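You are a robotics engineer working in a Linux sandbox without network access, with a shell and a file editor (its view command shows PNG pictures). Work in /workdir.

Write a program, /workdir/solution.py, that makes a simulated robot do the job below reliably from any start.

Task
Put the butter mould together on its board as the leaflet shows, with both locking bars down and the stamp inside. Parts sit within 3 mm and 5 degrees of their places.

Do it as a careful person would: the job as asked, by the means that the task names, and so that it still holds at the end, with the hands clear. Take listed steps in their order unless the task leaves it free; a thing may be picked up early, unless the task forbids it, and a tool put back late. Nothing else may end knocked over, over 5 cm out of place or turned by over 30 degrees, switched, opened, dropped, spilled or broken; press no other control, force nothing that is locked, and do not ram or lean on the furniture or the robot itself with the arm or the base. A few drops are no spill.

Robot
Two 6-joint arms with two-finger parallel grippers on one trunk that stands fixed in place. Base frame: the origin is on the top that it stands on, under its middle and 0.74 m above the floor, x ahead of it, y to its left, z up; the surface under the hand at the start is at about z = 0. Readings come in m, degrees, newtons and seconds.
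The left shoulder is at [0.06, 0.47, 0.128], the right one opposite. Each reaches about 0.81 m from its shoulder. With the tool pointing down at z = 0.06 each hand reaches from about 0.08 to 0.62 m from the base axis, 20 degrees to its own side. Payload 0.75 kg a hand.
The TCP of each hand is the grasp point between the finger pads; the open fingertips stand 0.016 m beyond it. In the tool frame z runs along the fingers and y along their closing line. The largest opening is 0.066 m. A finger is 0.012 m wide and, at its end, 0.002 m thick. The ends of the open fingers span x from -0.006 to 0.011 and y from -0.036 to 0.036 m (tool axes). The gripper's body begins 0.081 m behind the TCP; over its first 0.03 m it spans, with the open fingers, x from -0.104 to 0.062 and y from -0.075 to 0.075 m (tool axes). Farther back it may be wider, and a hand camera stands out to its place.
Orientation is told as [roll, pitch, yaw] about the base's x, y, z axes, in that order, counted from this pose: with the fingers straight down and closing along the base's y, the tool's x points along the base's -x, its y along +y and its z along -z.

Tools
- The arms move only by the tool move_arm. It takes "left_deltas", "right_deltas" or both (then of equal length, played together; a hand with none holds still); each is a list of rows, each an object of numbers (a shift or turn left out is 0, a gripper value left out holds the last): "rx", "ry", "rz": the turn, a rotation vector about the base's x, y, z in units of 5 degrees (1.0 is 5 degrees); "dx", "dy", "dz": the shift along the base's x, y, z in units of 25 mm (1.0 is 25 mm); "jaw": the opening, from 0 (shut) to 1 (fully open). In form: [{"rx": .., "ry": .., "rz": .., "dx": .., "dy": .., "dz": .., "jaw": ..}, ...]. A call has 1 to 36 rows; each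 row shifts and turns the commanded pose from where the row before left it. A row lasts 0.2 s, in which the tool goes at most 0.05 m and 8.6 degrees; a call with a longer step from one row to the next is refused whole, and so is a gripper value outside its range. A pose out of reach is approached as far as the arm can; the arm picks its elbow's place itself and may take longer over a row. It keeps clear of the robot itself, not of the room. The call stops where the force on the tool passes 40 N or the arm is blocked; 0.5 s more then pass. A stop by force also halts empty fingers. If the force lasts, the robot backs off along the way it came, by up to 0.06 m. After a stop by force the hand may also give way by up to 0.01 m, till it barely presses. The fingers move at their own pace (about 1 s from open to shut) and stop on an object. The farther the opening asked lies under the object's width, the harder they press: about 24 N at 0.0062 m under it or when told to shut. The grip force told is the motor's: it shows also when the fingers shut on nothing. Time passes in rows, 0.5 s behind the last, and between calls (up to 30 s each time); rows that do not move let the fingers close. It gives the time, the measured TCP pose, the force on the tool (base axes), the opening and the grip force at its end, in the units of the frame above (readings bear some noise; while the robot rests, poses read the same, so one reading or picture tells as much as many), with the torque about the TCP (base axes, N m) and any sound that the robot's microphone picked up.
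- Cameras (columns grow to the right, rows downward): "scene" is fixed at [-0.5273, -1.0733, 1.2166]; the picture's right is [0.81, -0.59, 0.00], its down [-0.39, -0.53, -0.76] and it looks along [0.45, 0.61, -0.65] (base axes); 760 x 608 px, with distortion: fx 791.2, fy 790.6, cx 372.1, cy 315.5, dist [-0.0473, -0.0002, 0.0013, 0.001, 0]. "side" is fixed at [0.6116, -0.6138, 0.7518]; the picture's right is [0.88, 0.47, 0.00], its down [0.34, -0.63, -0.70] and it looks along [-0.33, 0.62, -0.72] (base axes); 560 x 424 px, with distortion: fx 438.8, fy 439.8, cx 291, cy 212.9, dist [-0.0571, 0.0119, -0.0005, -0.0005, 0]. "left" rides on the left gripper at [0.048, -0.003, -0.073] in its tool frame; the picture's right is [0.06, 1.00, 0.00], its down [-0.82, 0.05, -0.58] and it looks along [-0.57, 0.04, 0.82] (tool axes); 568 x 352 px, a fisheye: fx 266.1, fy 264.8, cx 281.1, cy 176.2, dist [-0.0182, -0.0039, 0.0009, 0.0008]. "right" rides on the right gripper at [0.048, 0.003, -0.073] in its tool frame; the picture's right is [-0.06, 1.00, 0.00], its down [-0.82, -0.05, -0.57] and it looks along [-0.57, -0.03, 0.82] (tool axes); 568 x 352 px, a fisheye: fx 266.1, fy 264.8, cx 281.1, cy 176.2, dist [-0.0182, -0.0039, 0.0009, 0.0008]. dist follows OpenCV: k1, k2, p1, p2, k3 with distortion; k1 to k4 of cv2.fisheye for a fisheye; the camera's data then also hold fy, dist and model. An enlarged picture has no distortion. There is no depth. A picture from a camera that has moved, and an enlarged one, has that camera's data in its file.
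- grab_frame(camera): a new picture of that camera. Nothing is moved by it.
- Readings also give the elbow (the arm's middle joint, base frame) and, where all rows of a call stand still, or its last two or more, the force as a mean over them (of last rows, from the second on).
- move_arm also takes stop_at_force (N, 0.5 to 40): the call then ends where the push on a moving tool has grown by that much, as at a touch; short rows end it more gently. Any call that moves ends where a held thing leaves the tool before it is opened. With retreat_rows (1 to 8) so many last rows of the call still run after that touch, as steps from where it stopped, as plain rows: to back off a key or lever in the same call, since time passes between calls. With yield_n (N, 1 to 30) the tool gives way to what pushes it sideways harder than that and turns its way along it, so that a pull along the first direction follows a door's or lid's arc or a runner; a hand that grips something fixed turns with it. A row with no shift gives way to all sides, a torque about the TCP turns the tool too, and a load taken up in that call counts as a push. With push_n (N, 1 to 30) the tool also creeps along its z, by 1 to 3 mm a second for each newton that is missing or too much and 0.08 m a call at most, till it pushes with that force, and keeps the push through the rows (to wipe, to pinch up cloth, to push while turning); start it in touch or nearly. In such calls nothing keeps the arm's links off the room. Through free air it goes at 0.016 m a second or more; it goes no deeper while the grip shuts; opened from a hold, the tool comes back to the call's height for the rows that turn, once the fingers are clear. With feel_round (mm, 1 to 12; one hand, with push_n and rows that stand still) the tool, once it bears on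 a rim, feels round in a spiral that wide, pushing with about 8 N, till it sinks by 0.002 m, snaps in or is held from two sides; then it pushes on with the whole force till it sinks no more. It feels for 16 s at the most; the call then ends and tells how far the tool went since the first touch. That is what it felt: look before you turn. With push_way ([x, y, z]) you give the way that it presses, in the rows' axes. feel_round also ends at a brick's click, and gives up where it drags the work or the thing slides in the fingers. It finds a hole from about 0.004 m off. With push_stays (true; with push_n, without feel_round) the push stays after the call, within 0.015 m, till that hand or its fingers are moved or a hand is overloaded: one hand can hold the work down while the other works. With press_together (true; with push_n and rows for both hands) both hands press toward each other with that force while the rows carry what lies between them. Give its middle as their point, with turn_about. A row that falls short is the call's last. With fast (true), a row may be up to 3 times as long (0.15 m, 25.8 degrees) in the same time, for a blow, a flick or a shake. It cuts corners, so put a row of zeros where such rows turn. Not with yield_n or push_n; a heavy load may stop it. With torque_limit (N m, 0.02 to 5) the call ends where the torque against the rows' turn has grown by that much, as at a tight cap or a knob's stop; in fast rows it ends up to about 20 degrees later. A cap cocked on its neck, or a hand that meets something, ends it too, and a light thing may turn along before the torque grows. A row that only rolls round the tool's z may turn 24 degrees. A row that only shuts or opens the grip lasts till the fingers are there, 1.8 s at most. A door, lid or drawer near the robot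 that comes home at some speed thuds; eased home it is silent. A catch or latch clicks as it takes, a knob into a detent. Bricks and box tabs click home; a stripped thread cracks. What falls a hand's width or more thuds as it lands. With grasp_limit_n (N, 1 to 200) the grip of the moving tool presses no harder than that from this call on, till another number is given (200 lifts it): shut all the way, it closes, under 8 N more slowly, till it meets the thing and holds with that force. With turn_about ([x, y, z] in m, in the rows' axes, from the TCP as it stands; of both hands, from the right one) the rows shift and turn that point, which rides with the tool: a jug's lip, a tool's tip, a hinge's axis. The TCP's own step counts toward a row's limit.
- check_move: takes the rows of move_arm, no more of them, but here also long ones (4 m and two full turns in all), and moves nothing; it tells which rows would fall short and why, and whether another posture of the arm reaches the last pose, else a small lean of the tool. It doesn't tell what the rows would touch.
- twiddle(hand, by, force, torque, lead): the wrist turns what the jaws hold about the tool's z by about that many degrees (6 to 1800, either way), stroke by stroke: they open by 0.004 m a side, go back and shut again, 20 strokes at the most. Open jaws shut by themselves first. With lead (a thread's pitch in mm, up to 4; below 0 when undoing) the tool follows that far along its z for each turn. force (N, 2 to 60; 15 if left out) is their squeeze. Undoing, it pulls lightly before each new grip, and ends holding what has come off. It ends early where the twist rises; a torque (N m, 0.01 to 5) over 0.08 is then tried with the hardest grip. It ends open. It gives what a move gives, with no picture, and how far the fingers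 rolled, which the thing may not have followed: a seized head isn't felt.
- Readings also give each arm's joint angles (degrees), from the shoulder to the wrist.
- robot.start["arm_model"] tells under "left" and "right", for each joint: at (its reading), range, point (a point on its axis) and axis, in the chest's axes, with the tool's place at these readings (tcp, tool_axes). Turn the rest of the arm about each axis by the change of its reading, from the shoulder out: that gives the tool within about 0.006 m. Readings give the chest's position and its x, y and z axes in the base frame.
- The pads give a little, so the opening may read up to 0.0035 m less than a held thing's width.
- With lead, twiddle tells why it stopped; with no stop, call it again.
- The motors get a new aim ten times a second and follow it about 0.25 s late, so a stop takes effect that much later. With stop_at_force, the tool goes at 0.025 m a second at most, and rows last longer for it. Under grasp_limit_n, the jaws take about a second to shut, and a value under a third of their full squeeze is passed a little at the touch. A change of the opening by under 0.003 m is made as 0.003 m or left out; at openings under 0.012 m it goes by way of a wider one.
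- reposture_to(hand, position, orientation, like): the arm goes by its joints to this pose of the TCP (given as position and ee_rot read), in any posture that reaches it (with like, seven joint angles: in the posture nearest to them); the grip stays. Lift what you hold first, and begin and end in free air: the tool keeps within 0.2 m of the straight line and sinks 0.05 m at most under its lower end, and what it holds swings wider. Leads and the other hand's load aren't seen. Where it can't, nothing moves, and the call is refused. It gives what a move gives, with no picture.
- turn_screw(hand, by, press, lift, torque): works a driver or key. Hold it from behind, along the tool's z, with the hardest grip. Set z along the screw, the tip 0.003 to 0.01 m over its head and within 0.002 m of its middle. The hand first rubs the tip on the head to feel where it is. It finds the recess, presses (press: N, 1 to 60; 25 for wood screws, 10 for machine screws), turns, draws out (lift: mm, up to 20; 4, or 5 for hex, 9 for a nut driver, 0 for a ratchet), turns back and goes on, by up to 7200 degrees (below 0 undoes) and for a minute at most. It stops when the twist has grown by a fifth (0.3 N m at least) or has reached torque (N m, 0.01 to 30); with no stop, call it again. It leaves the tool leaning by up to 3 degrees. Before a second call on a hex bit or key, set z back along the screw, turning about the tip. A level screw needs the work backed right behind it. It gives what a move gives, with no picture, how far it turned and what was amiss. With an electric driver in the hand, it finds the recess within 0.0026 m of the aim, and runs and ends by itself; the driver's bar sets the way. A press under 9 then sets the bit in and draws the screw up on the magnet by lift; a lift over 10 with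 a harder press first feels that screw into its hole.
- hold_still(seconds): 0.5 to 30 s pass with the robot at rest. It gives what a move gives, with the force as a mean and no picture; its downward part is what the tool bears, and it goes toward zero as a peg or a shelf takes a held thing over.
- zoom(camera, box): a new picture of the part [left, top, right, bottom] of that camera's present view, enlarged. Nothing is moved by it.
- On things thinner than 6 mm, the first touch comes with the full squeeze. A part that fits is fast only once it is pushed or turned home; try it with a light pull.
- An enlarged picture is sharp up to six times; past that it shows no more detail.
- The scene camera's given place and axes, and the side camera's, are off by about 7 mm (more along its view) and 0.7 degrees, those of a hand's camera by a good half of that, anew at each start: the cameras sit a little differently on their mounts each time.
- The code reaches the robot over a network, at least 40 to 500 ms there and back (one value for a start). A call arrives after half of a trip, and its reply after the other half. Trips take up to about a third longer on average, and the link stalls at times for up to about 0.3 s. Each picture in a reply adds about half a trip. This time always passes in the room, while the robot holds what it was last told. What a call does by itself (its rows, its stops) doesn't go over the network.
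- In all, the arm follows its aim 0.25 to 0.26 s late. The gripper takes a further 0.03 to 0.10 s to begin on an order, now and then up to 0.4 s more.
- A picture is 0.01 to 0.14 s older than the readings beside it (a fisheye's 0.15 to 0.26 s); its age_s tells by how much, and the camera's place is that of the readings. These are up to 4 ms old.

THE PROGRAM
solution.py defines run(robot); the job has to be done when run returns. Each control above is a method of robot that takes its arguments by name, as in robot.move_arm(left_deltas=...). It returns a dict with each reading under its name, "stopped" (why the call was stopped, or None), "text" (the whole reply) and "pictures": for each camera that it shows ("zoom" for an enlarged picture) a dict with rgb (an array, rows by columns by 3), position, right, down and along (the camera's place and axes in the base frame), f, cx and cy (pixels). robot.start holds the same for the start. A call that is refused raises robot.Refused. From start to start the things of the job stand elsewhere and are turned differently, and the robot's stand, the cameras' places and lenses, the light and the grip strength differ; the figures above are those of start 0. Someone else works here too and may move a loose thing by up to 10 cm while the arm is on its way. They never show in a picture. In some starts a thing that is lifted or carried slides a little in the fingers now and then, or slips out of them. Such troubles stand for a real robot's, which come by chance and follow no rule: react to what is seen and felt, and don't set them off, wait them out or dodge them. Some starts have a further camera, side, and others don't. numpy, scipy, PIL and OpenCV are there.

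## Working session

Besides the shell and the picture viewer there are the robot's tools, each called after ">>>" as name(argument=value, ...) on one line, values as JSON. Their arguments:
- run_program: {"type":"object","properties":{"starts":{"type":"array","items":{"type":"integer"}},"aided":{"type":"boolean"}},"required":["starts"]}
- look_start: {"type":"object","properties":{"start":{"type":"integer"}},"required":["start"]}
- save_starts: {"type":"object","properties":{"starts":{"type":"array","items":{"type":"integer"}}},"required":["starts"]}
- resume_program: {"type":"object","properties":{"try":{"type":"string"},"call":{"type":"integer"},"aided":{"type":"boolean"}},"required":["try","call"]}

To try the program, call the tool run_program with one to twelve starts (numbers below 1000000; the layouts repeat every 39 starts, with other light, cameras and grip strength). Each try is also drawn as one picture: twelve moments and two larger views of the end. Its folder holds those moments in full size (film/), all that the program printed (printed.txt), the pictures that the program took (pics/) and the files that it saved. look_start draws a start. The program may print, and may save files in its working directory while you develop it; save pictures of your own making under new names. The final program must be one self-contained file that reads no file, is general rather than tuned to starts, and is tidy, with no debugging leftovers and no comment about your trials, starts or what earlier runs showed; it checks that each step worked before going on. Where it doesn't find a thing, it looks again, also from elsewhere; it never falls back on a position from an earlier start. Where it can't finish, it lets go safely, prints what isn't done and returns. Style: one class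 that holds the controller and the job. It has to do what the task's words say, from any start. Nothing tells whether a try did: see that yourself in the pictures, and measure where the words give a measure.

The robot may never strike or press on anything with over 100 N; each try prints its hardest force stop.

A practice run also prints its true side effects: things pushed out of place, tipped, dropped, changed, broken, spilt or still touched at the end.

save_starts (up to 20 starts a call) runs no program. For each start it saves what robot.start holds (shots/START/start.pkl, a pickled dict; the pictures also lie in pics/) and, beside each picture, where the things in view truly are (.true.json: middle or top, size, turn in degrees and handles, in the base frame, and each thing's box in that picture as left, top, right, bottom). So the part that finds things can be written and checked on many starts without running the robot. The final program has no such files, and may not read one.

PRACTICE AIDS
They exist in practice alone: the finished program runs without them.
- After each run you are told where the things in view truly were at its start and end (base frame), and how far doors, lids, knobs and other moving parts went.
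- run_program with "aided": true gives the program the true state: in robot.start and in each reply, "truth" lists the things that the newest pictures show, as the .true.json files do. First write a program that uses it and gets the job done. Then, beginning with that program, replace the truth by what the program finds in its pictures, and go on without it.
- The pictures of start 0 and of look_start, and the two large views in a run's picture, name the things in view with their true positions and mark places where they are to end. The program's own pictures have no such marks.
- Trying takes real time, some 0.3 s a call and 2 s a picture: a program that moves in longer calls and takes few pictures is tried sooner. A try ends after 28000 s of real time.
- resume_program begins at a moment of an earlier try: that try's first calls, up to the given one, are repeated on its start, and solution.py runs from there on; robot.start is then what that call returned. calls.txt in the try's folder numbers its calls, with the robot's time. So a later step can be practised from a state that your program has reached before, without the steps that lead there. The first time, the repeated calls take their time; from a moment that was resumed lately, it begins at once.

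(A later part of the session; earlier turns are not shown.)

```bash
cd /workdir; grep -v -E ' look| step' runs/049_start401/out.txt | cut -c1-200 | head -90; echo; grep -v -E ' look| step' runs/049_start400/out.txt | cut -c1-200 | head -60
```

```text
  12   59 SCAN sssllrrxxx lost [] en(287,-164,1) en(164,-193,6) bo(293,52,-86) si(368,438,13) ba(338,-252,97) ba(411,-77,104) si(442,169,67) st(88,289,102)
  13   67 PLAN side left lean 0>0 up [-0. -0.  1.] [ 0.  0. 41.] from [0.368 0.438] to [0.255 0.049 0.014] 
  47  125 WORK side True calls 12
  50  130 RELEASE [  0.37   0.61   0.10 |  0.10  -0.07  -0.01] [-1.1  2.8 11.9] board [293.3  52.6]
  55  136 PLAN side left lean 0>0 up [ 0. -0.  1.] [ 0.  0. 41.] from [0.442 0.168] to [0.331 0.055 0.014] 
  92  191 WORK side True calls 16
  95  195 RELEASE [ -0.66  -0.43  -0.11 | -0.03   0.14  -0.15] [-2.4  4.  10.8] board [293.1  53.2]
 100  204 PLAN end right lean 0>0 up [-0. -0.  1.] [ 0.  0. 38.] from [ 0.287 -0.165] to [ 0.297 -0.003  0.022] 
 149  281 WORK end True calls 26
 152  285 RELEASE [  1.18  -0.01  -0.35 |  0.36  -0.58  -0.72] [ 1.7  1.8 11.6] board [293.   54.1]
 157  292 PLAN end right lean 0>0 up [ 0. -0.  1.] [ 0.  0. 38.] from [ 0.164 -0.193] to [ 0.14  -0.012  0.   ] RELAY
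 170  314 FORGET end [ 0.145 -0.009  0.04 ]
 170  314   STOPPED the end slipped out of the fingers stopped in row 27 (right hand): the held thing left the tool; the commanded pose is now the measured one
 170  314 SAY Looking again: the end slipped out of the fingers.
 184  339 SCAN ssssllrrxxxx lost [] bo(293,54,-86) ba(338,-251,97) ba(412,-77,105) st(88,289,102) en(133,-42,65 up[ 0. -1.  0.])
 184  343 PLAN end left lean 40>50 up [ 0. -1.  0.] [30. -8. 26.] from [ 0.133 -0.042] to [0.028 0.22  0.034] RELAY
 221  402 SETDOWN [1.    0.006 0.006] low -0.3 [ 1.3 -1.5  9.3]
 226  413 PLAN end left lean 42>48 up [1. 0. 0.] [ 0.  0. 38.] from [0.028 0.221] to [0.452 0.132 0.   ] RELAY
 260  475 SETDOWN [-0.005 -0.004  1.   ] low -0.4 [0.  0.2 3.7]
 265  480 PLAN end left lean 0>0 up [0. 0. 1.] [ 0.  0. 38.] from [0.453 0.132] to [0.289 0.109 0.022] 
 310  539 WORK end True calls 22
 313  542 RELEASE [ -0.46   0.70  -0.70 |  0.13   0.79  -0.35] [-0.3  0.7  9. ] board [293.6  53.4]
 318  549 PLAN bar right lean 0>0 up [-0.  0.  1.] [ 0.  0. 25.] from [ 0.412 -0.077] to [ 0.299 -0.029  0.056] 
 366  640 WORK bar True calls 20
 369  645 RELEASE [  0.94   1.07   0.22 |  0.45   0.17  -0.29] [-0.8 -1.9 10.9] board [293.6  53.8]
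 374  654 PLAN bar right lean 0>0 up [-0.  0.  1.] [ 0.  0. 25.] from [ 0.339 -0.252] to [ 0.156 -0.012  0.   ] RELAY
 383  670 FORGET bar [ 0.34  -0.25   0.039]
 383  670   STOPPED the bar slipped out of the fingers stopped in row 6 (right hand): the held thing left the tool; the commanded pose is now the measured one
 383  670 SAY Looking again: the bar slipped out of the fingers.
 391  683 FORGET stamp [0.085 0.288 0.   ]
 397  700 SCAN rrssssllxxxx lost [] bo(293,53,-86) ba(336,-250,98) st(94,236,102)
 397  701 PLAN bar right lean 0>0 up [ 0. -0.  1.] [ 0.  0. 25.] from [ 0.336 -0.25 ] to [ 0.168 -0.024  0.   ] RELAY
 424  737 SETDOWN [-0.002  0.004  1.   ] low -0.1 [0.4 0.5 6.9]
 429  744 PLAN bar left lean 0>0 up [ 0. -0.  1.] [ 0.  0. 25.] from [ 0.169 -0.026] to [0.288 0.136 0.056] 
 444  766 FORGET bar [ 0.182 -0.024  0.127]
 444  766   STOPPED the bar slipped out of the fingers stopped in row 6 (left hand): the held thing left the tool; the commanded pose is now the measured one
 444  766 SAY Looking again: the bar slipped out of the fingers.
 456  787 SCAN llssssrrxxxx lost [] bo(294,53,-86) st(95,237,102) ba(176,-29,88 up[-0. -1. -0.])
 456  790 PLAN bar left lean 34>56 up [-0. -1. -0.] [ 9. -7. 14.] from [ 0.176 -0.029] to [ 0.012 -0.22   0.064] RELAY
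 494  853 SETDOWN [1.    0.006 0.001] low -0.8 [-1.1  4.2  2.2]
 499  885 PLAN bar right lean 50>40 up [1. 0. 0.] [ 0.  0. 25.] from [ 0.011 -0.219] to [0.436 0.    0.   ] RELAY
 516  936 SAY Looking again: the bar is not where it was.
 527  961 SCAN sssllrrxxx lost [] bo(294,52,-86) st(94,236,102) ba(11,-218,121 up[1. 0. 0.])
 527  980 PLAN bar right lean 50>40 up [1. 0. 0.] [-0. -0. 25.] from [ 0.011 -0.218] to [0.436 0.068 0.   ] RELAY
 551 1072 SETDOWN [-0.01   0.001  1.   ] low -0.1 [-2.9 -3.7  4.5]
 556 1078 PLAN bar left lean 8>8 up [0. 0. 1.] [ 0.  0. 25.] from [0.436 0.072] to [0.29  0.135 0.056] 
 630 1235 WORK bar False calls 48
 672 1306 WORK bar False calls 34
 718 1369 WORK bar False calls 38
 754 1430 WORK bar False calls 27
 807 1529 WORK bar False calls 45
 825 1561 SETDOWN [0.001 0.001 1.   ] low -0.3 [ 1.7 -1.3  6.9]
 828 1566 SAY Looking again: the bar did not go into its place.
 840 1588 SCAN sssllrrxxx lost [] bo(291,63,-85) st(98,233,102) ba(434,73,-80)
 840 1589 PLAN bar left lean 0>0 up [0. 0. 1.] [ 0.  0. 25.] from [0.434 0.073] to [0.284 0.146 0.056] 
 882 1657 WORK bar True calls 16
 885 1662 RELEASE [ -0.40   0.65   0.19 |  0.79  -0.08  -0.26] [-0.6  1.9 12.3] board [290.2  62.9]
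 890 1670 PLAN stamp left lean 0>0 up [-0.  0.  1.] [ 0.  0. 73.] from [0.098 0.233] to [0.291 0.063 0.022] 
 934 1741 WORK stamp True calls 23
 937 1746 RELEASE [ -0.00   0.17   0.00 |  0.46   0.04  -0.22] [-1.2  1.  10.6] board [290.7  62.5]
 942 1754 SAY The mould is put together.
 945 1760 END sim 1253.000 robot wall 1549.632

  12   56 SCAN sssllrrxxx lost [] ba(143,17,72) si(280,259,71) en(267,-253,11) en(202,-143,-8) si(116,226,-132) bo(360,-26,84) ba(440,-271,5) st(478,328,114)
  13   64 PLAN side left lean 8>8 up [-0. -0.  1.] [ 0.  0. 41.] from [0.116 0.226] to [ 0.322 -0.022  0.014] 
  54  131 WORK side True calls 18
  57  135 RELEASE [ -0.31  -0.46   0.23 |  0.46   0.07  -0.01] [-0.5  2.7 10.2] board [360.5 -25.2]
  62  141 PLAN side left lean 16>16 up [-0.  0.  1.] [ 0.  0. 41.] from [0.28 0.26] to [ 0.398 -0.03   0.014] 
  77  161 FORGET board [ 0.361 -0.025 -0.   ]
  77  161 SAY Looking again: the board is not where it was.
  92  195 SCAN llsssssrrxxxxx lost [] ba(143,16,72) si(400,-33,85 up[-0.05 -0.03  1.  ]) en(268,-253,12) en(202,-144,-8) ba(441,-271,5) st(479,328,114) bo(361,-26,84)
  92  195 PLAN side left lean 18>16 up [-0.05 -0.03  1.  ] [-0.  0. 39.] from [ 0.4   -0.033] to [ 0.399 -0.03   0.014] 
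  96  207 FORGET board [ 0.361 -0.025  0.   ]
  96  207 SAY Looking again: the board is not where it was.
 111  240 SCAN llsssssrrxxxxx lost [] ba(143,16,72) si(399,-32,84 up[-0.05 -0.01  1.  ]) en(268,-253,12) en(203,-144,-8) ba(441,-271,5) st(479,328,114) bo(361,-26,84)
 111  241 PLAN side left lean 18>16 up [-0.05 -0.01  1.  ] [-0.  0. 39.] from [ 0.399 -0.032] to [ 0.399 -0.03   0.014] 
 143  294 WORK side True calls 23
 146  298 RELEASE [ -0.42  -0.18  -0.01 | -0.23   0.04  -0.12] [-2.6  4.5  7.9] board [361.3 -25.7]
 151  305 PLAN end right lean 0>0 up [-0.  0.  1.] [ 0.  0. 38.] from [ 0.268 -0.253] to [ 0.355 -0.082  0.022] 
 201  408 WORK end True calls 25
 204  412 RELEASE [ -0.40   1.42  -0.64 |  0.80   0.70  -0.20] [-0.1 -1.9 11.5] board [361.5 -25.9]
 209  420 PLAN end right lean 0>0 up [ 0. -0.  1.] [ 0.  0. 38.] from [ 0.202 -0.144] to [ 0.224 -0.024  0.   ] RELAY
 237  458 SETDOWN [-0.002 -0.     1.   ] low 0.1 [1.5 0.4 8.8]
 242  464 PLAN end left lean 8>8 up [0. 0. 1.] [ 0.  0. 38.] from [ 0.223 -0.026] to [0.368 0.03  0.022] 
 298  553 WORK end True calls 28
 301  558 RELEASE [  0.19  -0.39  -0.13 |  0.12   0.24   0.42] [-1.2  0.1  9.5] board [361.6 -25.2]
 306  566 PLAN bar right lean 0>0 up [-0. -0.  1.] [ 0.  0. 25.] from [ 0.441 -0.271] to [ 0.352 -0.108  0.056] 
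 351  671 WORK bar True calls 21
 354  675 RELEASE [  0.28   1.28  -0.14 |  0.91   0.54  -0.05] [-0.7 -3.3  6.3] board [361.8 -25.5]
 359  683 PLAN bar left lean 0>0 up [ 0. -0.  1.] [ 0.  0. 25.] from [0.143 0.016] to [0.372 0.057 0.056] 
 365  691 FORGET bar [0.143 0.016 0.   ]
 365  691 SAY Looking again: the bar is not where it was.
 378  714 SCAN llssssrrxxxx lost [] st(480,328,114) bo(362,-26,83) ba(168,-44,71)
 378  715 PLAN bar left lean 0>0 up [ 0. -0.  1.] [ 0.  0. 25.] from [ 0.168 -0.044] to [0.372 0.057 0.056] 
 420  819 WORK bar True calls 20
 423  824 RELEASE [ -0.51   0.41  -0.07 |  0.57  -0.49  -0.31] [-1.7  1.5  8.4] board [363.  -25.8]
 428  832 PLAN stamp left lean 16>16 up [-0. -0.  1.] [ 0.  0. 73.] from [0.48  0.328] to [ 0.363 -0.026  0.022] 
 442  856 FORGET stamp [0.235 0.201 0.129]
 442  856   STOPPED the stamp slipped out of the fingers stopped in row 22 (left hand): the held thing left the tool; the commanded pose is now the measured one
 442  856 SAY Looking again: the stamp slipped out of the fingers.
 454  876 SCAN ssssllrrxxx lost [] bo(363,-26,83) st(232,242,87)
 454  877 PLAN stamp left lean 16>16 up [-0.  0.  1.] [ 0.  0. 73.] from [0.232 0.242] to [ 0.363 -0.026  0.022] 
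 501  958 WORK stamp True calls 24
 504  962 RELEASE [ -1.13  -1.46   2.08 | -0.74   0.66  -0.08] [-0.1  1.4  3.9] board [362.9 -25.5]
 509  970 SAY The mould is put together.
 512  976 END sim 639.000 robot wall 818.460
```

```bash
cd /workdir; awk '$1>=556 && $1<=680' runs/049_start401/out.txt | cut -c1-210
```

```text
 556 1078   look r 2 d [ -0.06   0.07  -0.44 |  0.04  -0.27  -0.01]  bo0.62 si0.87 ba0.69 si0.86
 556 1078 PLAN bar left lean 8>8 up [0. 0. 1.] [ 0.  0. 25.] from [0.436 0.072] to [0.29  0.135 0.056] 
 562 1089   look l 2 d [  1.91   1.97  -2.84 |  0.35   0.53  -0.22]  bo1.00 si0.92 ba1.00 si0.84 en0.08 ba0.65
 564 1091   look l 1 d [ -0.04  -0.02   0.09 | -0.02   0.00  -0.00]  bo0.88 ba0.17 ba0.68
 572 1104   look l 2 d [ -0.01   0.02   0.03 |  0.08  -0.04  -0.00] grip [-14.80   0.16  -1.06 | -0.42   0.50   0.28] bo0.42 ba*0.78 en0.87 si0.93 ba0.91 si1.00
 576 1116   look l 2 d [ -0.98  -0.91  -0.21 | -0.72  -0.04  -0.06] grip [  0.91   0.06   0.22 |  0.01  -0.10  -0.05] en0.93 bo1.00 si0.99 ba1.00 si0.97 en1.00 ba*0.80
 582 1128   look l 4 d [ -0.47   0.23  -0.23 | -0.05  -0.02   0.08] grip [-20.29   0.00   0.08 |  0.02  -0.38   0.06] bo1.00 si1.00 ba1.00 si0.97 en0.97 ba*0.99 en0.96
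 582 1129    step bar z 82.9 [-19.40  -1.05  11.98 | -0.36  -0.69   0.03] f 0.8 sink 5.9 
 583 1134    step bar z 77.8 [-15.51   0.13   6.46 | -0.47  -0.24   0.07] f 1.3 sink 2.0 
 584 1136    step bar z 75.2 [-13.84   0.62   3.70 | -0.26  -0.14   0.07] f -1.1 sink 2.0 
 585 1138    step bar z 72.5 [-11.49   0.96   0.73 | -0.25  -0.12  -0.05] f -0.4 sink 0.0 
 586 1141    step bar z 71.2 [ -7.23   1.07  -1.00 | -0.11  -0.02  -0.14] f -1.1 sink 0.0 
 587 1143    step bar z 71.6 [ -2.82   0.86  -1.08 |  0.02  -0.02  -0.01] f -0.6 sink 0.0 
 588 1145    step bar z 71.2 [ -1.84   1.11   0.43 |  0.12  -0.03  -0.10] f -0.2 sink 0.2 
 589 1148    step bar z 71.4 [ -1.27   0.14   3.58 |  0.14  -0.03   0.01] f -0.6 sink 2.0 
 590 1150    step bar z 70.4 [ -0.16  -1.20   2.47 | -0.27  -0.19  -0.06] f 1.1 sink 2.0 
 591 1152    step bar z 69.0 [ -0.36  -1.20   1.12 | -0.17  -0.09  -0.16] f 1.5 sink 1.1 
 593 1155   look l 1 d [  0.15  -0.05   0.03 |  0.12   0.01   0.02] grip [  0.26  -0.05   0.09 | -0.07   0.30   0.01] bo1.00 si0.75 si1.00 en0.98 ba*0.93
 593 1155    step bar z 68.2 [  0.38  -1.25   0.18 | -0.21   0.24  -0.26] f 3.0 sink 0.8 stuck
 594 1158    step bar z 66.2 [  1.22   0.41   0.65 |  0.10  -0.68   0.06] f -0.4 sink 0.8 
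 595 1160    step bar z 65.4 [  0.82   0.27  -0.16 | -0.16  -0.14  -0.36] f 0.0 sink 0.0 
 596 1162    step bar z 65.1 [  0.69   0.61   1.60 | -0.04  -0.05   0.05] f 1.3 sink 1.7 
 597 1165    step bar z 62.7 [ -0.86   0.39   2.32 | -0.04  -1.04   0.02] f 0.7 sink 2.0 
 598 1167    step bar z 60.5 [ -0.96   0.72   0.10 |  0.10  -0.54   0.04] f -0.2 sink 0.0 
 599 1169    step bar z 60.5 [ -0.86   0.78   0.09 |  0.10  -0.54  -0.06] f -0.4 sink 0.0 
 600 1172    step bar z 59.1 [  0.26   0.56   3.10 |  0.16  -4.04  -0.05] f -0.2 sink 2.0 
 602 1175   look l 1 d [ -0.10   0.04   0.06 |  0.07   0.04  -0.01] grip [  0.27  -0.03  -0.04 |  0.01   0.25   0.08] bo1.00 si1.00 en0.96 ba*0.98 si0.58
 602 1175    step bar z 60.3 [  0.40   0.49   4.30 |  0.32  -1.34  -0.07] f 3.5 sink 0.4 stuck
 603 1178    step bar z 60.3 [  0.44   0.41   4.29 |  0.32  -1.34  -0.11] f 4.7 sink 0.0 stuck
 604 1180    step bar z 60.3 [  0.40   0.27   4.33 |  0.33  -1.24  -0.01] f 3.6 sink 0.4 stuck
 605 1182    step bar z 60.3 [  0.53   1.04   4.29 |  0.32  -1.34  -0.01] f 6.5 sink 0.0 stuck
 607 1185   look l 1 d [  0.03   0.06   0.03 |  0.05   0.01   0.01] grip [ -0.04   0.03  -0.04 |  0.01  -0.11  -0.03] bo1.00 si0.62 si0.85 en0.98 ba*0.98
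 607 1185    step bar z 60.3 [  0.56   0.35   4.27 |  0.16  -1.43   0.14] f 4.9 sink 0.0 stuck
 608 1188    step bar z 60.3 [  0.75  -1.45   4.26 |  0.16  -1.43   0.10] f 4.7 sink 0.0 stuck
 609 1190    step bar z 60.1 [  1.06  -1.51   4.15 |  0.03  -1.72   0.17] f 2.6 sink 1.0 stuck
 610 1193    step bar z 60.0 [  0.51   0.96   4.04 | -0.27  -1.70   0.22] f 3.4 sink 0.5 stuck
 612 1197   look l 1 d [ -0.08  -0.01  -0.00 | -0.01   0.03  -0.01] grip [  0.05   0.01  -0.00 | -0.01   0.04  -0.04] bo1.00 si1.00 si0.87 en0.88 ba*1.00
 612 1197    step bar z 60.0 [  0.65   0.76   3.98 | -0.32  -1.83   0.25] f 4.4 sink 0.0 stuck
 613 1199    step bar z 59.9 [  0.44  -2.33   3.87 | -0.23  -1.84   0.01] f 4.8 sink 0.0 stuck
 614 1201    step bar z 60.0 [  0.25  -2.11   3.99 | -0.50  -1.70  -0.34] f 3.1 sink 0.7 stuck
 615 1203    step bar z 59.9 [  0.11  -0.30   3.92 | -0.72  -1.88  -0.38] f 1.9 sink 2.0 
 617 1207   look l 1 d [ -0.07  -0.04   0.29 | -0.03  -0.01  -0.01] grip [ -0.12  -0.01   0.05 |  0.00  -0.03  -0.01] bo1.00 si0.92 si0.91 en0.98 ba*0.97
 617 1207    step bar z 60.5 [ -0.54   0.39   4.46 | -0.36  -1.15  -0.40] f 7.3 sink 0.0 stuck
 618 1210    step bar z 60.5 [  0.32  -0.23   4.51 | -0.16  -1.08  -0.35] f 8.2 sink 0.0 stuck
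 619 1212    step bar z 60.6 [  0.44  -0.27   4.61 | -0.07  -1.09  -0.23] f 5.8 sink 0.0 stuck
 620 1214    step bar z 60.6 [  0.35   0.54   4.56 | -0.39  -1.17   0.02] f 5.8 sink 0.0 stuck
 622 1218   look l 1 d [  0.06   0.00   0.05 | -0.00  -0.03   0.00] grip [  0.04   0.01  -0.03 | -0.02  -0.01  -0.01] bo1.00 si0.92 si0.97 en0.96 ba*1.00
 622 1218    step bar z 60.5 [  0.33   0.51   4.50 | -0.31  -1.12   0.03] f 8.9 sink 0.0 stuck
 623 1220    step bar z 60.6 [ -0.03  -1.28   4.60 | -0.21  -1.13   0.04] f 9.7 sink 0.0 stuck
 624 1223    step bar z 60.6 [ -0.01  -1.25   4.60 | -0.11  -1.14   0.05] f 4.4 sink 0.0 stuck
 625 1225    step bar z 60.6 [ -0.13   1.32   4.60 | -0.21  -1.13   0.04] f 6.5 sink 0.0 stuck
 627 1228   look l 1 d [ -0.03  -0.00  -0.06 |  0.00   0.01  -0.01] grip [  0.11   0.01  -0.03 |  0.01   0.02  -0.02] bo1.00 si1.00 si0.97 en0.98 ba*0.98
 627 1228    step bar z 60.5 [ -0.14   1.35   4.51 | -0.20  -1.10   0.01] f 6.8 sink 0.0 stuck
 628 1230    step bar z 60.6 [  0.18  -2.00   4.59 |  0.11  -0.93  -0.00] f 9.8 sink 0.0 stuck
 629 1232    step bar z 60.6 [  0.28  -1.90   4.59 |  0.11  -0.93  -0.00] f 7.6 sink 0.0 stuck
 630 1235 WORK bar False calls 48
 638 1249   look l 4 d [  0.53  -1.72  -0.16 | -0.24  -0.12  -0.04] grip [ -0.47  -0.17  -0.01 | -0.04  -0.48   0.24] en0.99 bo1.00 si1.00 si0.98 en0.91 ba*0.99 ba1.00
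 638 1250    step bar z 84.0 [  4.70  -7.57  10.61 | -0.38  -0.93   0.62] f -0.7 sink 6.0 
 639 1252    step bar z 78.3 [  1.19  -2.66   5.24 | -0.39  -0.38  -0.14] f 0.2 sink 2.0 
 640 1253    step bar z 77.2 [  1.05  -1.40   4.12 | -0.36  -0.18  -0.15] f -0.8 sink 2.0 
 641 1254    step bar z 76.1 [  1.03  -0.91   3.09 | -0.27  -0.28   0.05] f 0.3 sink 2.0 
 642 1256    step bar z 73.7 [  0.70  -0.04   2.72 | -0.28  -0.27  -0.08] f 0.5 sink 2.0 
 643 1257    step bar z 71.8 [ -1.57   0.19   4.07 | -0.18  -0.27   0.11] f 1.0 sink 2.0 
 644 1258    step bar z 70.3 [ -1.34   0.26   2.47 | -0.10  -0.16  -0.49] f 1.6 sink 2.0 
 645 1260    step bar z 66.7 [ -0.96  -0.02  -1.19 |  0.02  -0.17   0.09] f 0.0 sink 0.0 
 646 1263    step bar z 66.5 [  1.22  -0.27   0.91 | -0.08  -1.16   0.07] f -0.2 sink 1.0 
 647 1265    step bar z 65.1 [  0.13   0.67   1.65 | -0.17  -0.14   0.07] f -1.0 sink 1.7 
 648 1267    step bar z 64.7 [  1.19  -0.23   1.18 | -0.38  -0.32   0.23] f 0.6 sink 1.3 
 649 1269    step bar z 63.2 [  0.98   0.30  -0.34 | -0.26  -0.12   0.13] f 0.4 sink 0.0 
 650 1270    step bar z 63.0 [ -0.66   0.25   2.61 | -0.16  -1.14   0.64] f 0.2 sink 2.0 
 651 1272    step bar z 59.8 [ -1.17   0.52  -0.62 |  0.10  -0.43   0.07] f 0.2 sink 0.0 
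 652 1274    step bar z 59.7 [ -0.99   0.51  -0.73 |  0.10  -0.43   0.07] f 0.3 sink 0.0 
 653 1275    step bar z 59.3 [ -1.01   0.57  -1.10 |  0.05  -0.02   0.07] f 0.3 sink 0.0 
 654 1277    step bar z 59.3 [  0.06   0.62   3.34 |  0.05  -4.02  -0.03] f -1.0 sink 2.0 
 656 1280   look l 1 d [  0.10   0.06   0.06 |  0.09   0.04   0.02] grip [  0.38   0.10  -0.08 |  0.08   0.21  -0.09] bo1.00 si1.00 si0.98 en0.96 ba*1.00
 656 1280    step bar z 60.5 [  1.48   0.31   4.56 |  0.41  -1.48   0.02] f 5.4 sink 0.0 stuck
 657 1282    step bar z 60.6 [  0.18  -0.03   4.65 |  0.28  -1.39   0.31] f 2.2 sink 2.0 
 659 1284   look l 1 d [ -0.11   0.01   0.09 |  0.04   0.06  -0.01] grip [  0.05   0.01   0.01 | -0.02   0.02  -0.02] bo1.00 si1.00 si1.00 en0.96 ba*1.00
 659 1284    step bar z 60.8 [ -0.59  -0.16   4.83 | -0.01  -0.58   0.16] f 8.5 sink 0.0 stuck
 660 1286    step bar z 61.0 [  0.28  -0.24   4.97 |  0.01  -0.48   0.20] f 6.8 sink 0.0 stuck
 661 1287    step bar z 61.0 [  0.38  -0.25   4.97 |  0.01  -0.48   0.20] f 5.6 sink 0.0 stuck
 662 1289    step bar z 61.1 [  0.38   0.65   5.07 |  0.01  -0.48   0.21] f 5.1 sink 0.0 stuck
 664 1291   look l 1 d [  0.02   0.02  -0.00 |  0.01   0.01   0.00] grip [  0.00   0.01  -0.04 | -0.00  -0.03  -0.02] bo1.00 si1.00 si0.96 en0.94 ba*1.00
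 664 1291    step bar z 61.0 [  0.64   0.47   4.99 | -0.01  -0.60   0.48] f 4.0 sink 0.5 stuck
 665 1295    step bar z 61.1 [  0.60  -1.20   5.14 | -0.02  -0.71   0.23] f 7.0 sink 0.0 stuck
 666 1296    step bar z 61.1 [  0.50  -1.19   5.14 | -0.03  -0.71   0.23] f 4.2 sink 0.4 stuck
 667 1298    step bar z 60.7 [ -0.21   1.57   4.75 | -0.02  -0.70   0.02] f 5.1 sink 0.0 stuck
 669 1300   look l 1 d [ -0.03   0.05   0.39 |  0.03   0.01   0.00] grip [  0.01   0.02  -0.00 | -0.02   0.01  -0.05] bo1.00 si1.00 si1.00 en0.87 ba*1.00
 669 1300    step bar z 60.7 [  0.35   0.69   4.66 | -0.23  -0.86  -0.06] f 7.1 sink 0.0 stuck
 670 1302    step bar z 60.7 [  0.46  -2.25   4.67 | -0.22  -0.87   0.02] f 8.3 sink 0.0 stuck
 671 1304    step bar z 60.7 [ -0.08  -2.11   4.72 | -0.71  -0.91  -0.36] f 3.9 sink 0.6 stuck
 672 1306 WORK bar False calls 34
 680 1316   look l 4 d [  0.62  -1.19  -0.53 | -0.13  -0.12  -0.08] grip [ -0.36  -0.20  -0.10 | -0.06  -0.58   0.26] en0.99 bo1.00 si0.98 si0.99 en0.91 ba*1.00 ba1.00
 680 1316    step bar z 83.3 [  4.80  -5.76   9.90 | -0.52  -0.69   0.47] f 0.4 sink 6.0 
```

```bash
cd /workdir; awk '$1>=62 && $1<=125' runs/049_start400/out.txt | cut -c1-230; cat src/dev.py | sed -n 1,90p
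```

```text
  62  141   look l 2 d [  0.50   0.64   0.12 | -0.01   0.14   0.00]  en0.99 si0.98 bo1.00 ba0.99
  62  141 PLAN side left lean 16>16 up [-0.  0.  1.] [ 0.  0. 41.] from [0.28 0.26] to [ 0.398 -0.03   0.014] 
  66  146   look l 2 d [  3.52   0.73  -2.38 |  0.39  -0.16  -0.21]  si1.00 bo1.00 st1.00
  68  148   look l 1 d [ -0.03  -0.18  -0.00 | -0.08   0.05  -0.03]  si1.00 bo1.00
  73  154   look l 2 d [  0.10   0.02  -0.08 |  0.07  -0.03   0.01] grip [  0.41  -0.45   0.16 | -0.03   0.22  -0.60] bo1.00 si*0.96
  77  161   look l 2 d [ -4.05  -0.53   2.84 | -0.27   0.22   0.33] grip [  0.17  -0.04  -0.09 | -0.03   0.13  -0.01] en1.00 si0.68 bo0.51 si*0.94 ba0.94
  77  161 FORGET board [ 0.361 -0.025 -0.   ]
  77  161 SAY Looking again: the board is not where it was.
  92  195 SCAN llsssssrrxxxxx lost [] ba(143,16,72) si(400,-33,85 up[-0.05 -0.03  1.  ]) en(268,-253,12) en(202,-144,-8) ba(441,-271,5) st(479,328,114) bo(361,-26,84)
  92  195 PLAN side left lean 18>16 up [-0.05 -0.03  1.  ] [-0.  0. 39.] from [ 0.4   -0.033] to [ 0.399 -0.03   0.014] 
  96  207   look l 2 d [  0.49  -0.61  -0.12 |  0.02  -0.02  -0.03] grip [  0.04   0.05   0.01 |  0.03  -0.03  -0.02] en1.00 bo0.47 si0.87 si*0.93 ba0.96
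  96  207 FORGET board [ 0.361 -0.025  0.   ]
  96  207 SAY Looking again: the board is not where it was.
 111  240 SCAN llsssssrrxxxxx lost [] ba(143,16,72) si(399,-32,84 up[-0.05 -0.01  1.  ]) en(268,-253,12) en(203,-144,-8) ba(441,-271,5) st(479,328,114) bo(361,-26,84)
 111  241 PLAN side left lean 18>16 up [-0.05 -0.01  1.  ] [-0.  0. 39.] from [ 0.399 -0.032] to [ 0.399 -0.03   0.014] 
 115  252   look l 2 d [  0.03  -0.60   0.06 | -0.05  -0.01  -0.06] grip [  0.09   0.06   0.02 |  0.06  -0.04   0.00] en0.99 bo0.60 si0.90 si*0.95 ba1.00
 120  258   look l 4 d [ -0.36   0.04  -0.42 | -0.03   0.01  -0.08] grip [ -0.12  -0.06   0.03 | -0.09  -0.07  -0.00] en1.00 bo0.94 si0.94 si*0.96 ba0.97
 120  258    step side z 41.6 [  0.48  -0.32  13.58 | -0.21   0.05  -0.15] f -0.1 sink 6.0 
 121  260    step side z 34.6 [  0.95  -0.38   6.60 | -0.13  -0.05  -0.00] f -0.4 sink 2.6 
 122  262    step side z 31.4 [  1.08  -0.50   3.41 | -0.04  -0.15   0.06] f -0.4 sink 2.0 
 123  264    step side z 27.6 [  1.01  -0.61  -0.39 |  0.14  -0.35   0.10] f -0.8 sink 0.0 
 124  265    step side z 27.4 [  0.58  -0.78   3.89 |  0.05  -0.25   0.13] f -0.7 sink 2.0 
 125  266    step side z 23.8 [  0.95  -0.92   0.31 |  0.04  -0.25   0.31] f -0.1 sink 0.3 

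import time, pickle, os, traceback, sys, builtins
if __name__!='lib':
    import types; sys.modules['lib']=types.ModuleType('lib'); sys.modules['lib'].Record=Record; Record.__module__='lib'
KIND={'mould board':'board','grooved mould side':'side','mould end':'end','notched locking bar':'bar','butter stamp':'stamp'}
def fmt(g): return '[%6.2f %6.2f %6.2f |%6.2f %6.2f %6.2f]'%(*(g[:3]/MM),*(g[3:]/DEG))
def true_things(start):
    import json,glob
    th={}
    for f in glob.glob(f'/workdir/shots/{start%39}/pics/*.true.json'):
        for t in json.load(open(f))['things']: th[(t['name'],tuple(t['centre']))]=t
    return list(th.values())
def true_parts(things):
    return [Record(kind=KIND[t['name']],seat=None,T=upright(*t['centre'][:2],0,(t['yaw']+(90 if KIND[t['name']] in('end','bar') else 0))*DEG)) for t in things if t['name'] in KIND]
def true_leaflet(things):
    for t in things:
        if 'leaflet' in t['name']: return upright(*t['centre'][:2],0,(t['yaw']+90)*DEG)@pose((-.0965,0,0))
def overlay(view,edges):
    im=(255*np.clip(view.rgb[:,:,::-1]/255,0,1)**.7).astype('u1'); s=1.5
    im=cv2.resize(im,None,fx=s,fy=s,interpolation=cv2.INTER_CUBIC)
    for e in edges:
        if e.view is view:
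            for uv,o,f,fr in zip(e.uv,e.miss,e.found,e.free):
                c=(0,0,255) if not f else (0,255,255) if abs(o)>1 else (255,255,0) if fr else (0,255,0)
                cv2.circle(im,tuple(np.round(((uv+.5)*s-.5)*8).astype(int)),7,c,-1,cv2.LINE_AA,3)
    return im
class Spy:
    def __init__(s,robot): s.r=robot; s.start=robot.start; s.n=0; s.Refused=robot.Refused; s.last=robot.start; s.wall=0
    def __getattr__(s,k):
        def f(**a):
            s.n+=1; t=time.time(); r=getattr(s.r,k)(**a); s.wall+=time.time()-t
            if 't' in r and 'left_position' in r: s.last=r
            if __name__!='lib':
                with open('o/rec.pkl','ab') as file: pickle.dump((s.n,k,a,{**r,'pictures':{c:{x:y for x,y in p.items() if x!='rgb'} for c,p in r.get('pictures',{}).items()}}),file)
            m=re.search(r'[^\n]*\(row \d+:[^\n]*',r.get('text',''))
            if m: open('out.txt','a').write('%4d      SHORT %s %d rows: %s\n'%(s.n,k,len(list(a.values())[0]),re.sub(r'(, \d+){3,}',' ..',m[0])[:200]))
            return r
        return f
class Dev(MouldBuilder):
    def __init__(self,robot):
        self.t0=time.time(); self.nlook=0; os.makedirs('o',exist_ok=True)
        super().__init__(Spy(robot))
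        if __name__!='lib': pickle.dump(robot.start,open('o/start.pkl','wb'))
    def P(self,*a):
        open('out.txt','a').write('%4d %4.0f '%(self.robot.n,time.time()-self.t0)+' '.join(('%.3f'%x if isinstance(x,float) else str(x)) for x in a)+'\n')
    def cheat(self):
        th=true_things(int(os.getcwd().split('start')[-1].split('_')[0]))
        self.parts=true_parts(th); self.board=[p for p in self.parts if p.kind=='board'][0]; self.leaflet=true_leaflet(th); self.lost=[]
    def look(self,arm,centre,*a,**k):
        before=arm.tool; grip=arm.grip; state=pickle.dumps((self.parts,self.board,self.arms,self.fixed)) if KEEP else None
        edges=super().look(arm,centre,*a,**k)
        views=list({id(e.view):e.view for e in edges}.values()); parts=list({id(e.part):e.part for e in edges}.values())
        self.P('  look',arm.name[0],len(views),'d',fmt(twist(before,arm.tool)),'grip '+fmt(gap(grip,arm.grip)) if arm.held else '',' '.join('%s%s%.2f'%(p.kind[:2],'*' if p is arm.held else '',self.support(edges,p)) for p in parts))
        if views:
            ims=[overlay(v,edges) for v in views]; h=max(i.shape[0] for i in ims)
            cv2.imwrite('o/%04d.jpg'%self.robot.n,np.hstack([np.pad(i,((0,h-i.shape[0]),(0,0),(0,0))) for i in ims]),[1,88])
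        if KEEP: open('o/%04d.pkl'%self.robot.n,'wb').write(state)
        return edges
    def send(self,arm,moves,opening=None,**k):
        before=arm.read
        try: super().send(arm,moves,opening,**k)
        except LookupError as e: self.P('  STOPPED',e,self.robot.last['stopped']); raise
        with open('sends.txt','a') as f:
            print(self.robot.n,arm.name[0],len(moves),*np.round(self.joint_moves(arm,twist(before,arm.read))/DEG,2),*np.round(arm.read[:3,3]*1000,1),*arm.force,arm.opening,file=f)
    def steer(self,arm,goal,sink,*a):
        self.P('   step',arm.held.kind,'z %.1f'%(arm.held.T[2,3]/MM),fmt(gap(goal,arm.held.T)),'f %.1f'%arm.force[2],'sink %.1f'%(sink/MM),'stuck' if len(a)>1 else '')
        super().steer(arm,goal,sink,*a)
    def plan(self,kind):
        pickle.dump({k:v for k,v in vars(self).items() if k not in ('robot','t0','models') and not callable(v)},open('o/state_%d.pkl'%self.robot.n,'wb'))
        r=super().plan(kind); part,arm,hold,goal,seat=r; grip=hold.T
        self.P('PLAN',kind,arm.name,'lean %.0f>%.0f'%(tilt_of(part.T@grip)/DEG,tilt_of(goal@grip)/DEG),'up',np.round(part.T[2,:3],2),np.round(grip[:3,3]*1000),'from',np.round(part.T[:2,3],3),'to',np.round(goal[:3,3],3),'DRAG' if not hold.width else 'RELAY' if seat is None else '')
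        return r
    def work_in(self,arm,seat,lead):
        n=self.robot.n; r=super().work_in(arm,seat,lead); self.P('WORK',arm.held.kind,r,'calls',self.robot.n-n); return r
    def release(self,arm,seat):
        p=arm.held
        if seat is not None: self.P('RELEASE',fmt(gap(self.board.T@seat,p.T)),arm.force,'board',np.round(self.board.T[:2,3]*1000,1))
        else: self.P('SETDOWN',np.round(p.T[2,:3],3),'low %.1f'%(carry(p.T,self.models[p.kind].body)[:,2].min()/MM),arm.force)
        super().release(arm,seat)
    def scan(self):
        views=super().scan()
        self.P('SCAN',''.join(v.eye.name[0] if v.eye.name!='side' else 'x' for v in views),'lost',[p.kind for p in self.lost],' '.join('%s(%.0f,%.0f,%.0f%s)'%(p.kind[:2],*p.T[:2,3]/MM,yaw_of(p.T)/DEG,'' if p.T[2,2]>.999 else ' up%s'%np.round(p.T[2,:3],2)) for p in self.parts if p.seat is None))
        edges=[self.match_edges(e,2.5) for e in self.edges_of(views,self.parts)]
        ims=[cv2.resize(overlay(v,edges),(700,620),interpolation=cv2.INTER_AREA) for v in views]
        while len(ims)%3: ims.append(ims[0]*0)
        cv2.imwrite('o/%04d.jpg'%self.robot.n,np.vstack([np.hstack(ims[k:k+3]) for k in range(0,len(ims),3)]),[1,88])
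        return views
    def find_in_seat(self,side,views):
        a=tilt_of(side.seat); super().find_in_seat(side,views)
        if side.kind=='stamp': self.P('INSEAT',fmt(gap(self.board.T@self.own_seat(side),side.T)))
```

```bash
cd /workdir; cat src/g_job.py; cat src/e_look.py
```

```text
    # ---- Planning ----

    def holds(self, kind, T):
        """The ways to hold a part that rests at the pose T, with the turns in which it can then be set down.

        A part that lies flat or upside down is stood on end. One that stands on end is taken aslant
        by its faces and stood upright. Only one that stands upright on the table is taken to its place.
        """
        _, thickness, height = self.models[kind].size
        frame, width, depth, behind = pose((0, 0, GRIP_HEIGHT[kind] * MM)), GRIP_WIDTH[kind] * MM, 60 * MM, 0
        turns, tilts, shifts, rests = (0, 180), (24, 32, 40, 48, 56), (0, -20, 20), [np.eye(4)]
        if T[2, 2] > 0.75:
            turns, tilts, depth = range(0, 360, 30 if kind == "stamp" else 180), (0, 8, 16, 24, 32), 46 * MM
            shifts = {"side": (0, -25, 25), "bar": (0, -10, 10)}.get(kind, (0,))
        elif kind == "stamp":
            turns, tilts, shifts = (90, 270), (56, 64, 72), (0,)
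        elif tilt_of(T, 0) > 45 * DEG:
            rests = [self.grounded(kind, pose(turn=(0, sign * np.pi / 2, 0))) for sign in (-1, 1)]
            frame, up = pose((0, 0, height), (np.pi, 0, 0)) @ frame, np.sign(T[2, 1])
            if T[2, 2] > -0.75:
                frame = pose((0, up * (1.5 * MM - thickness / 2), height / 2), (-up * np.pi / 2, 0, 0))
                width, depth, behind, tilts = height, 30 * MM, FINGERTIP, (18, 26, 34, 40)
                shifts = {"end": (-20, 20), "bar": (0, -10, 10)}.get(kind, (0,))
        seats = T[2, 2] > 0.75 and self.plain(kind, T)
        tool = raised(DOWN, behind)
        holds = [Record(T=frame @ upright(shift * MM, 0, 0, turn * DEG) @ pose(turn=(0, tilt * DEG, 0)) @ tool,
                        cost=2 * bool(shift), width=width, depth=depth, rests=rests, seats=seats)
                 for turn in turns for tilt in {*tilts, *np.negative(tilts)} for shift in shifts]
        boxes = [(np.eye(4), *box) for box in self.models[kind].hull]
        room = self.clearance([hold.T for hold in holds], boxes, self.hand_points[self.hand_points[:, 2] < -59 * MM])
        return [hold for hold, free in zip(holds, room)
                if free > 4 * MM and max(carry(rest @ hold.T, self.hand_points)[:, 2].min() for rest in rests) > 6 * MM]

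    def presses(self, part):
        """The ways to press the shut fingertips on a part, as holds of no width."""
        holds = []
        for share in (0, -0.4, 0.4):
            above = carry(raised(part.T, 0.2), self.models[part.kind].size * [share, 0, 0.5])
            top = above - [0, 0, 0.2 * self.ray_hits(above, above - [[0, 0, 0.2]], [part])[0]]
            holds += [inv(part.T) @ upright(*top, turn) @ pose(turn=(0, tilt, 0)) @ raised(DOWN, FINGERTIP)
                      for turn, tilt in lattice(range(0, 360, 45), (0, -20, 20)) * DEG]
        return [Record(T=T, cost=0, width=0, depth=25 * MM, seats=False) for T in holds]

    def stance(self, arm, tools, boxes, load=None):
        """The cost of working at the first of the poses, coming from the others. The camera had best see the table."""
        strain = max(self.strain(arm, tool) for tool in tools)
        if strain >= 100:
            return np.inf
        lean, gaze = off_down(tools[0]), max(off_down(tools[0] @ arm.mount) - 60 * DEG, 0)
        cost = (lean / (17 * DEG)) ** 2 + (gaze / (12 * DEG)) ** 2
        return cost + strain + self.crowding(self.hand_clearance(tools, boxes, load).min())

    def pick_options(self, part, T, holds=None):
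        """The ways (cost, arm, hold) to take a part that rests at the pose T, the cheapest first."""
        boxes, options = self.obstacles(part), []
        for hold, arm in itertools.product(holds or self.holds(part.kind, T), self.arms):
            tools = [T @ hold.T, withdrawn(T, hold.T, 0.04 if hold.seats else hold.depth + APPROACH)]
            options.append((hold.cost + self.stance(arm, tools, boxes, finger_points(hold.width)), arm, hold))
        return sorted((option for option in options if option[0] < 60), key=lambda option: option[0])

    def best_move(self, part, options, goals, lift):
        """The cheapest (cost, arm, hold, goal) that brings the part from one of the options to one of the goals."""
        best, boxes = (np.inf, None, None, None), self.obstacles(part)
        for (cost, arm, hold), goal in itertools.product(options, goals):
            if cost < best[0]:
                total = cost + self.stance(arm, [goal @ hold.T, withdrawn(goal, hold.T, lift)], boxes)
                best = min(best, (total, arm, hold, goal), key=lambda option: option[0])
        return best

    @staticmethod
    def seats(kind):
        """The poses on the board in which a part fills one of its places: only a side has one way round."""
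        return [upright(x * MM, y * MM, z * MM, (turn + more) * DEG) for x, y, z, turn in PLACES[kind]
                for more in (0, 180)[:1 + (kind != "side")]]

    def seated(self, kind):
        return [part for part in self.parts if part.kind == kind and part.seat is not None]

    def own_seat(self, part):
        return min(self.seats(part.kind), key=lambda seat: np.abs(seat - part.seat).sum())

    def free_seats(self, kind):
        return [seat for seat in self.seats(kind)
                if all(np.linalg.norm((seat - part.seat)[:3, 3]) > 0.01 for part in self.seated(kind))]

    def wedged(self):
        return [side for side in self.seated("side") if tilt_of(side.seat) > JAMMED / 2]

    def on_table(self, poses, points, margin=10):
        """For each pose, whether the points that it carries are within the table's edges, by a margin of cells."""
        inner = cv2.erode(self.table, np.ones((2 * margin + 1,) * 2), borderValue=0)
        cells = (np.array([carry(T, points) for T in poses])[..., :2] - [MAP_X[0], MAP_Y[0]]) / CELL
        return sample(inner, cells[..., ::-1]).min(1) > 0.5

    def haul(self, part):
        """A move that draws a part over the table, led by the fingertips on it, to where it can be taken."""
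        model, boxes = self.models[part.kind], self.obstacles(part)
        middle, options = carry(part.T, model.middle), self.pick_options(part, part.T, self.presses(part))
        best = (np.inf, None, None, None)
        for distance, bearing in lattice((0.06, 0.11, 0.19), yaw_of(self.board.T) + np.arange(0, 360, 20) * DEG):
            way = upright(0, 0, 0, bearing)[:3, 0]
            path = [pose(way * share) @ part.T for share in np.arange(0, distance + MM, 0.01)]
            room = self.clearance(path, boxes, model.body)
            if room.min() > min(room[0], 10 * MM) - 2 * MM and self.on_table(path[-1:], model.body)[0]:
                leading = [option for option in options if way @ ((part.T @ option[2].T)[:3, 3] - middle) > -10 * MM]
                first = self.best_move(part, leading, path[-1:], 0.04)
                onward = self.pick_options(part, self.squared(part.kind, path[-1])) or [(np.inf, None, None)]
                best = min(best, (first[0] + onward[0][0] + 20 * distance, *first[1:]), key=lambda option: option[0])
        return best

    def relay(self, part, options, goals, lift):
        """A move that sets the part down on a free spot, from where one of the arms gets it on toward a goal."""
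        hold, body = options[0][2], self.models[part.kind].body
        cells = lattice(MAP_X, MAP_Y)[self.table.ravel() > 0]
        far = np.max([np.linalg.norm(cells - arm.shoulder[:2], axis=1) for arm in self.arms], axis=0)
        chosen = self.random.choice(np.flatnonzero(far < 0.8), 1500)
        spots = [upright(*cells[k], 0, self.random.uniform(0, 2 * np.pi)) @ hold.rests[k % len(hold.rests)]
                 for k in chosen]
        room = self.clearance(spots, self.obstacles(part), body) * self.on_table(spots, body)
        off_mast = np.hypot(*cells[chosen].T)
        cramped = np.maximum(0.06 - room, 0) + np.maximum((0.14 if hold.seats else 0.22) - off_mast, 0)
        order = np.argsort(np.maximum(far[chosen], 0.52 if hold.seats else 0.7) + 2 * cramped)
        best = (np.inf, None, None, None)
        for index in order[room[order] > 0.02][:150]:
            first = self.best_move(part, options, [spots[index]], 0.04)
            total = first[0] + self.crowding(room[index] / 2)
            if total < best[0]:
                onward = self.pick_options(part, spots[index]) or [(np.inf, None, None)]
                total += self.best_move(part, onward, goals, lift)[0] if spots[index][2, 2] > 0.5 else onward[0][0]
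                best = min(best, (total, *first[1:]), key=lambda option: option[0])
            if best[0] < 1.5:
                break
        return best

    def plan(self, kind):
        """The next move for a part of this kind: (part, arm, hold, goal, seat). Only its last move has a seat."""
        goals, lift = [self.board.T @ seat for seat in self.free_seats(kind)], ENTRIES[kind][0][0] * MM + 0.01
        held = [(arm.held, [(0, arm, Record(**{**vars(arm.hold), "T": inv(arm.grip)}))])
                for arm in self.arms if arm.held]
        loose = [part for part in self.parts if part.kind == kind and part.seat is None]
        moves = [(self.best_move(part, [option for option in options if option[2].seats], goals, lift), part, options)
                 for part, options in held or [(part, self.pick_options(part, part.T)) for part in loose]]
        for move, part, options in sorted(moves, key=lambda item: item[0][0]):
            direct = move
            if move[0] > 6 and options:
                other = self.relay(part, options, goals, lift)
                move = other if other[0] + 5 < move[0] else move
            taking = min((option[0] for option in options if option[1:] == move[1:3]), default=np.inf)
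            if taking > 15 and not held:
                other = self.haul(part)
                move = other if other[0] + 5 < taking else move
            if move[1]:
                return (part, *move[1:], inv(self.board.T) @ move[3] if move is direct else None)
        raise RuntimeError(f"no arm can bring the {kind} to its place")

    # ---- Looking ----

    def grounded(self, kind, T):
        """The pose, raised or lowered till the part touches the table."""
        return raised(T, -carry(T, self.models[kind].body)[:, 2].min())

    def squared(self, kind, T):
        """The nearest pose in which the part has a face on the table."""
        axis = np.abs(T[2, :3]).argmax()
        turn = unit(np.cross(T[:3, axis] * np.sign(T[2, axis]), [0, 0, 1])) * tilt_of(T, axis)
        return self.grounded(kind, twisted(T, np.r_[0, 0, 0, turn]))

    def plain(self, kind, T):
        """Whether the pose has a face of the part on the table, so that it neither leans nor lies on something."""
        return (np.abs(gap(T, self.squared(kind, T))) < spread(5, 3)).all()

    def flips(self, kind, T):
        """The pose, and the three others in which the part takes up the same room."""
        middle = pose(self.models[kind].middle)
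        return T @ middle @ pose(turn=np.pi * np.eye(4)[:, 1:]) @ inv(middle)

    def tie(self, part, leeway=1, board=None):
        """What is known of a part's pose before a look: held, set in the mould, leaning, or plain on the table."""
        for arm in self.arms:
            if arm.held is part:
                slide = gap(np.eye(4), arm.grip @ arm.hold.T)
                expected = pose(slide[:3] * [1, 0, 1], slide[3:] * [0, 1, 0]) @ inv(arm.hold.T)
                pinched = np.abs(arm.hold.T[:3, 1]) > 0.7
                doubt = spread(2, 2) if part.kind == "stamp" else spread(2 - 1.6 * pinched, 0.45 + 1.55 * pinched)
                return part, arm.eye, inv(arm.mount) @ expected, doubt
        if part.seat is not None:
            return part, board or self.board, part.seat, spread((0.6, 0.6, 0.2), (0.6, 0.1, 0.4))
        if not self.plain(part.kind, part.T):
            lowered = self.grounded(part.kind, part.T)
            expected = lowered if part.T[2, 3] - lowered[2, 3] < 4 * MM else part.T
            return part, None, expected, spread(2 * leeway, 2 * leeway)
        vertical = np.abs(part.T[2, :3]) > 0.9
        doubt = spread(np.where(vertical, 0.05, leeway), np.where(vertical, 0.7 * leeway, 0.05))
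        return part, None, self.squared(part.kind, part.T), doubt

    def find_in_hand(self, arm, views, edges, enough):
        """Searches between the fingers for a held part that fits the pictures badly. Gives whether it had slid."""
        part, tool, first = arm.held, arm.eye.T @ inv(arm.mount), arm.grip
        present = best = (max(self.support(edges, part) + 0.05, 0.7), first, part.T)
        free = self.clearance([part.T], self.obstacles(part), self.models[part.kind].body)[0] > 3 * MM
        for turn, x, z in lattice((0, -7, 7, -16, 16), (0, -5, 5, -11, 11), (0, 6, -5, 13, 21)) if free else ():
            if best[0] < enough:
                arm.grip = pose((x * MM, 0, z * MM), (0, turn * DEG, 0)) @ first
                part.T = tool @ arm.grip
                support = self.support(self.adjust(views, [part], [self.tie(part)], WIDE_SPANS), part)
                best = max(best, (support - abs(turn) / 400, inv(tool) @ part.T, part.T), key=lambda fit: fit[0])
        _, arm.grip, part.T = best
        return best is not present

    def find_in_seat(self, part, views):
        """Tries how else a part that fits the pictures badly may sit: a side wedged aslant, the stamp shifted."""
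        ways = [pose((0, 0.7 * MM * way, 1.4 * MM * abs(way)), (JAMMED * way, 0, 0)) for way in (0, -1, 1)]
        if part.kind == "stamp":
            ways = [pose(shift * MM) for shift in lattice((0, -1.5, 1.5), (0, -1.2, 1.2), [0])]
        seat, best = self.own_seat(part), (0.75, part.seat, part.T)
        for way in ways:
            part.seat, part.T = seat @ way, self.board.T @ seat @ way
            support = self.support(self.adjust(views, [part], [self.tie(part)], WIDE_SPANS[2:]), part, 60)
            best = max(best, (support, part.seat, part.T), key=lambda fit: fit[0])
        _, part.seat, part.T = best

    def look(self, arm, centre, zooms=(NEAR,), fixed=False):
        """Fits the hand's camera, and the parts near the centre, to new pictures. Gives the matched edges."""
        views, held, doubt = [self.snap(arm.eye, shares) for shares in zooms], arm.held, arm.eye.doubt
        parts = [part for part in without(self.parts, [held])
                 if np.hypot(*(part.T[:2, 3] - centre[:2])) < 0.25 or part is self.board]
        ties = [(arm.eye, None, arm.eye.T, doubt)] + [self.tie(part) for part in parts]
        if doubt[3] > 0.5 * DEG:
            self.turn_eye(views[0], parts, 3 * doubt[3])
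        if held:
            held.T = arm.eye.T @ inv(arm.mount) @ arm.grip
            parts, ties = parts + [held], ties + [self.tie(held)]
        edges = self.adjust(views, parts, ties, WIDE_SPANS if doubt[3] > 0.5 * DEG else WIDE_SPANS[2:])
        if held and self.find_in_hand(arm, views, edges, 0.8):
            ties[-1] = self.tie(held)
            edges = self.adjust(views, parts, ties, WIDE_SPANS[2:])
        placed = sum(e.outline.sum() for e in edges if e.part is not held and self.support(edges, e.part) > 0.5) > 20
        if fixed:
            middle = held.T[:3, 3] * [1, 1, 0.5]
            others = list(filter(None, [self.snap_around(eye, middle, 0.16) for eye in self.fixed]))
            ties = [(view.eye, None, view.eye.T, view.eye.doubt) for view in others] + ties
            edges = self.adjust(views + others, parts, ties, (8, 5, 4, 3, 2, 2) if placed else (28, 20) + WIDE_SPANS)
            if held and self.find_in_hand(arm, views + others, edges, 0.9):
                ties[-1] = self.tie(held)
                edges = self.adjust(views + others, parts, ties, WIDE_SPANS[2:])
            placed = placed or self.support([e for e in edges if e.view in others], held) > 0.6
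        for part in self.seated("side") + self.seated("stamp"):
            if part in parts and self.support(edges, part) < 0.6:
                self.find_in_seat(part, views)
                edges = [e for e in edges if e.part is not part]
                edges += [self.match_edges(e, 2.5) for e in self.edges_of(views, [part])]
        if held and self.support(edges, held) > 0.5:
            arm.grip = arm.mount @ inv(arm.eye.T) @ held.T
        if placed:
            self.learn_bias(arm, arm.eye.T @ inv(arm.mount))
        self.update(arm)
        return edges
```

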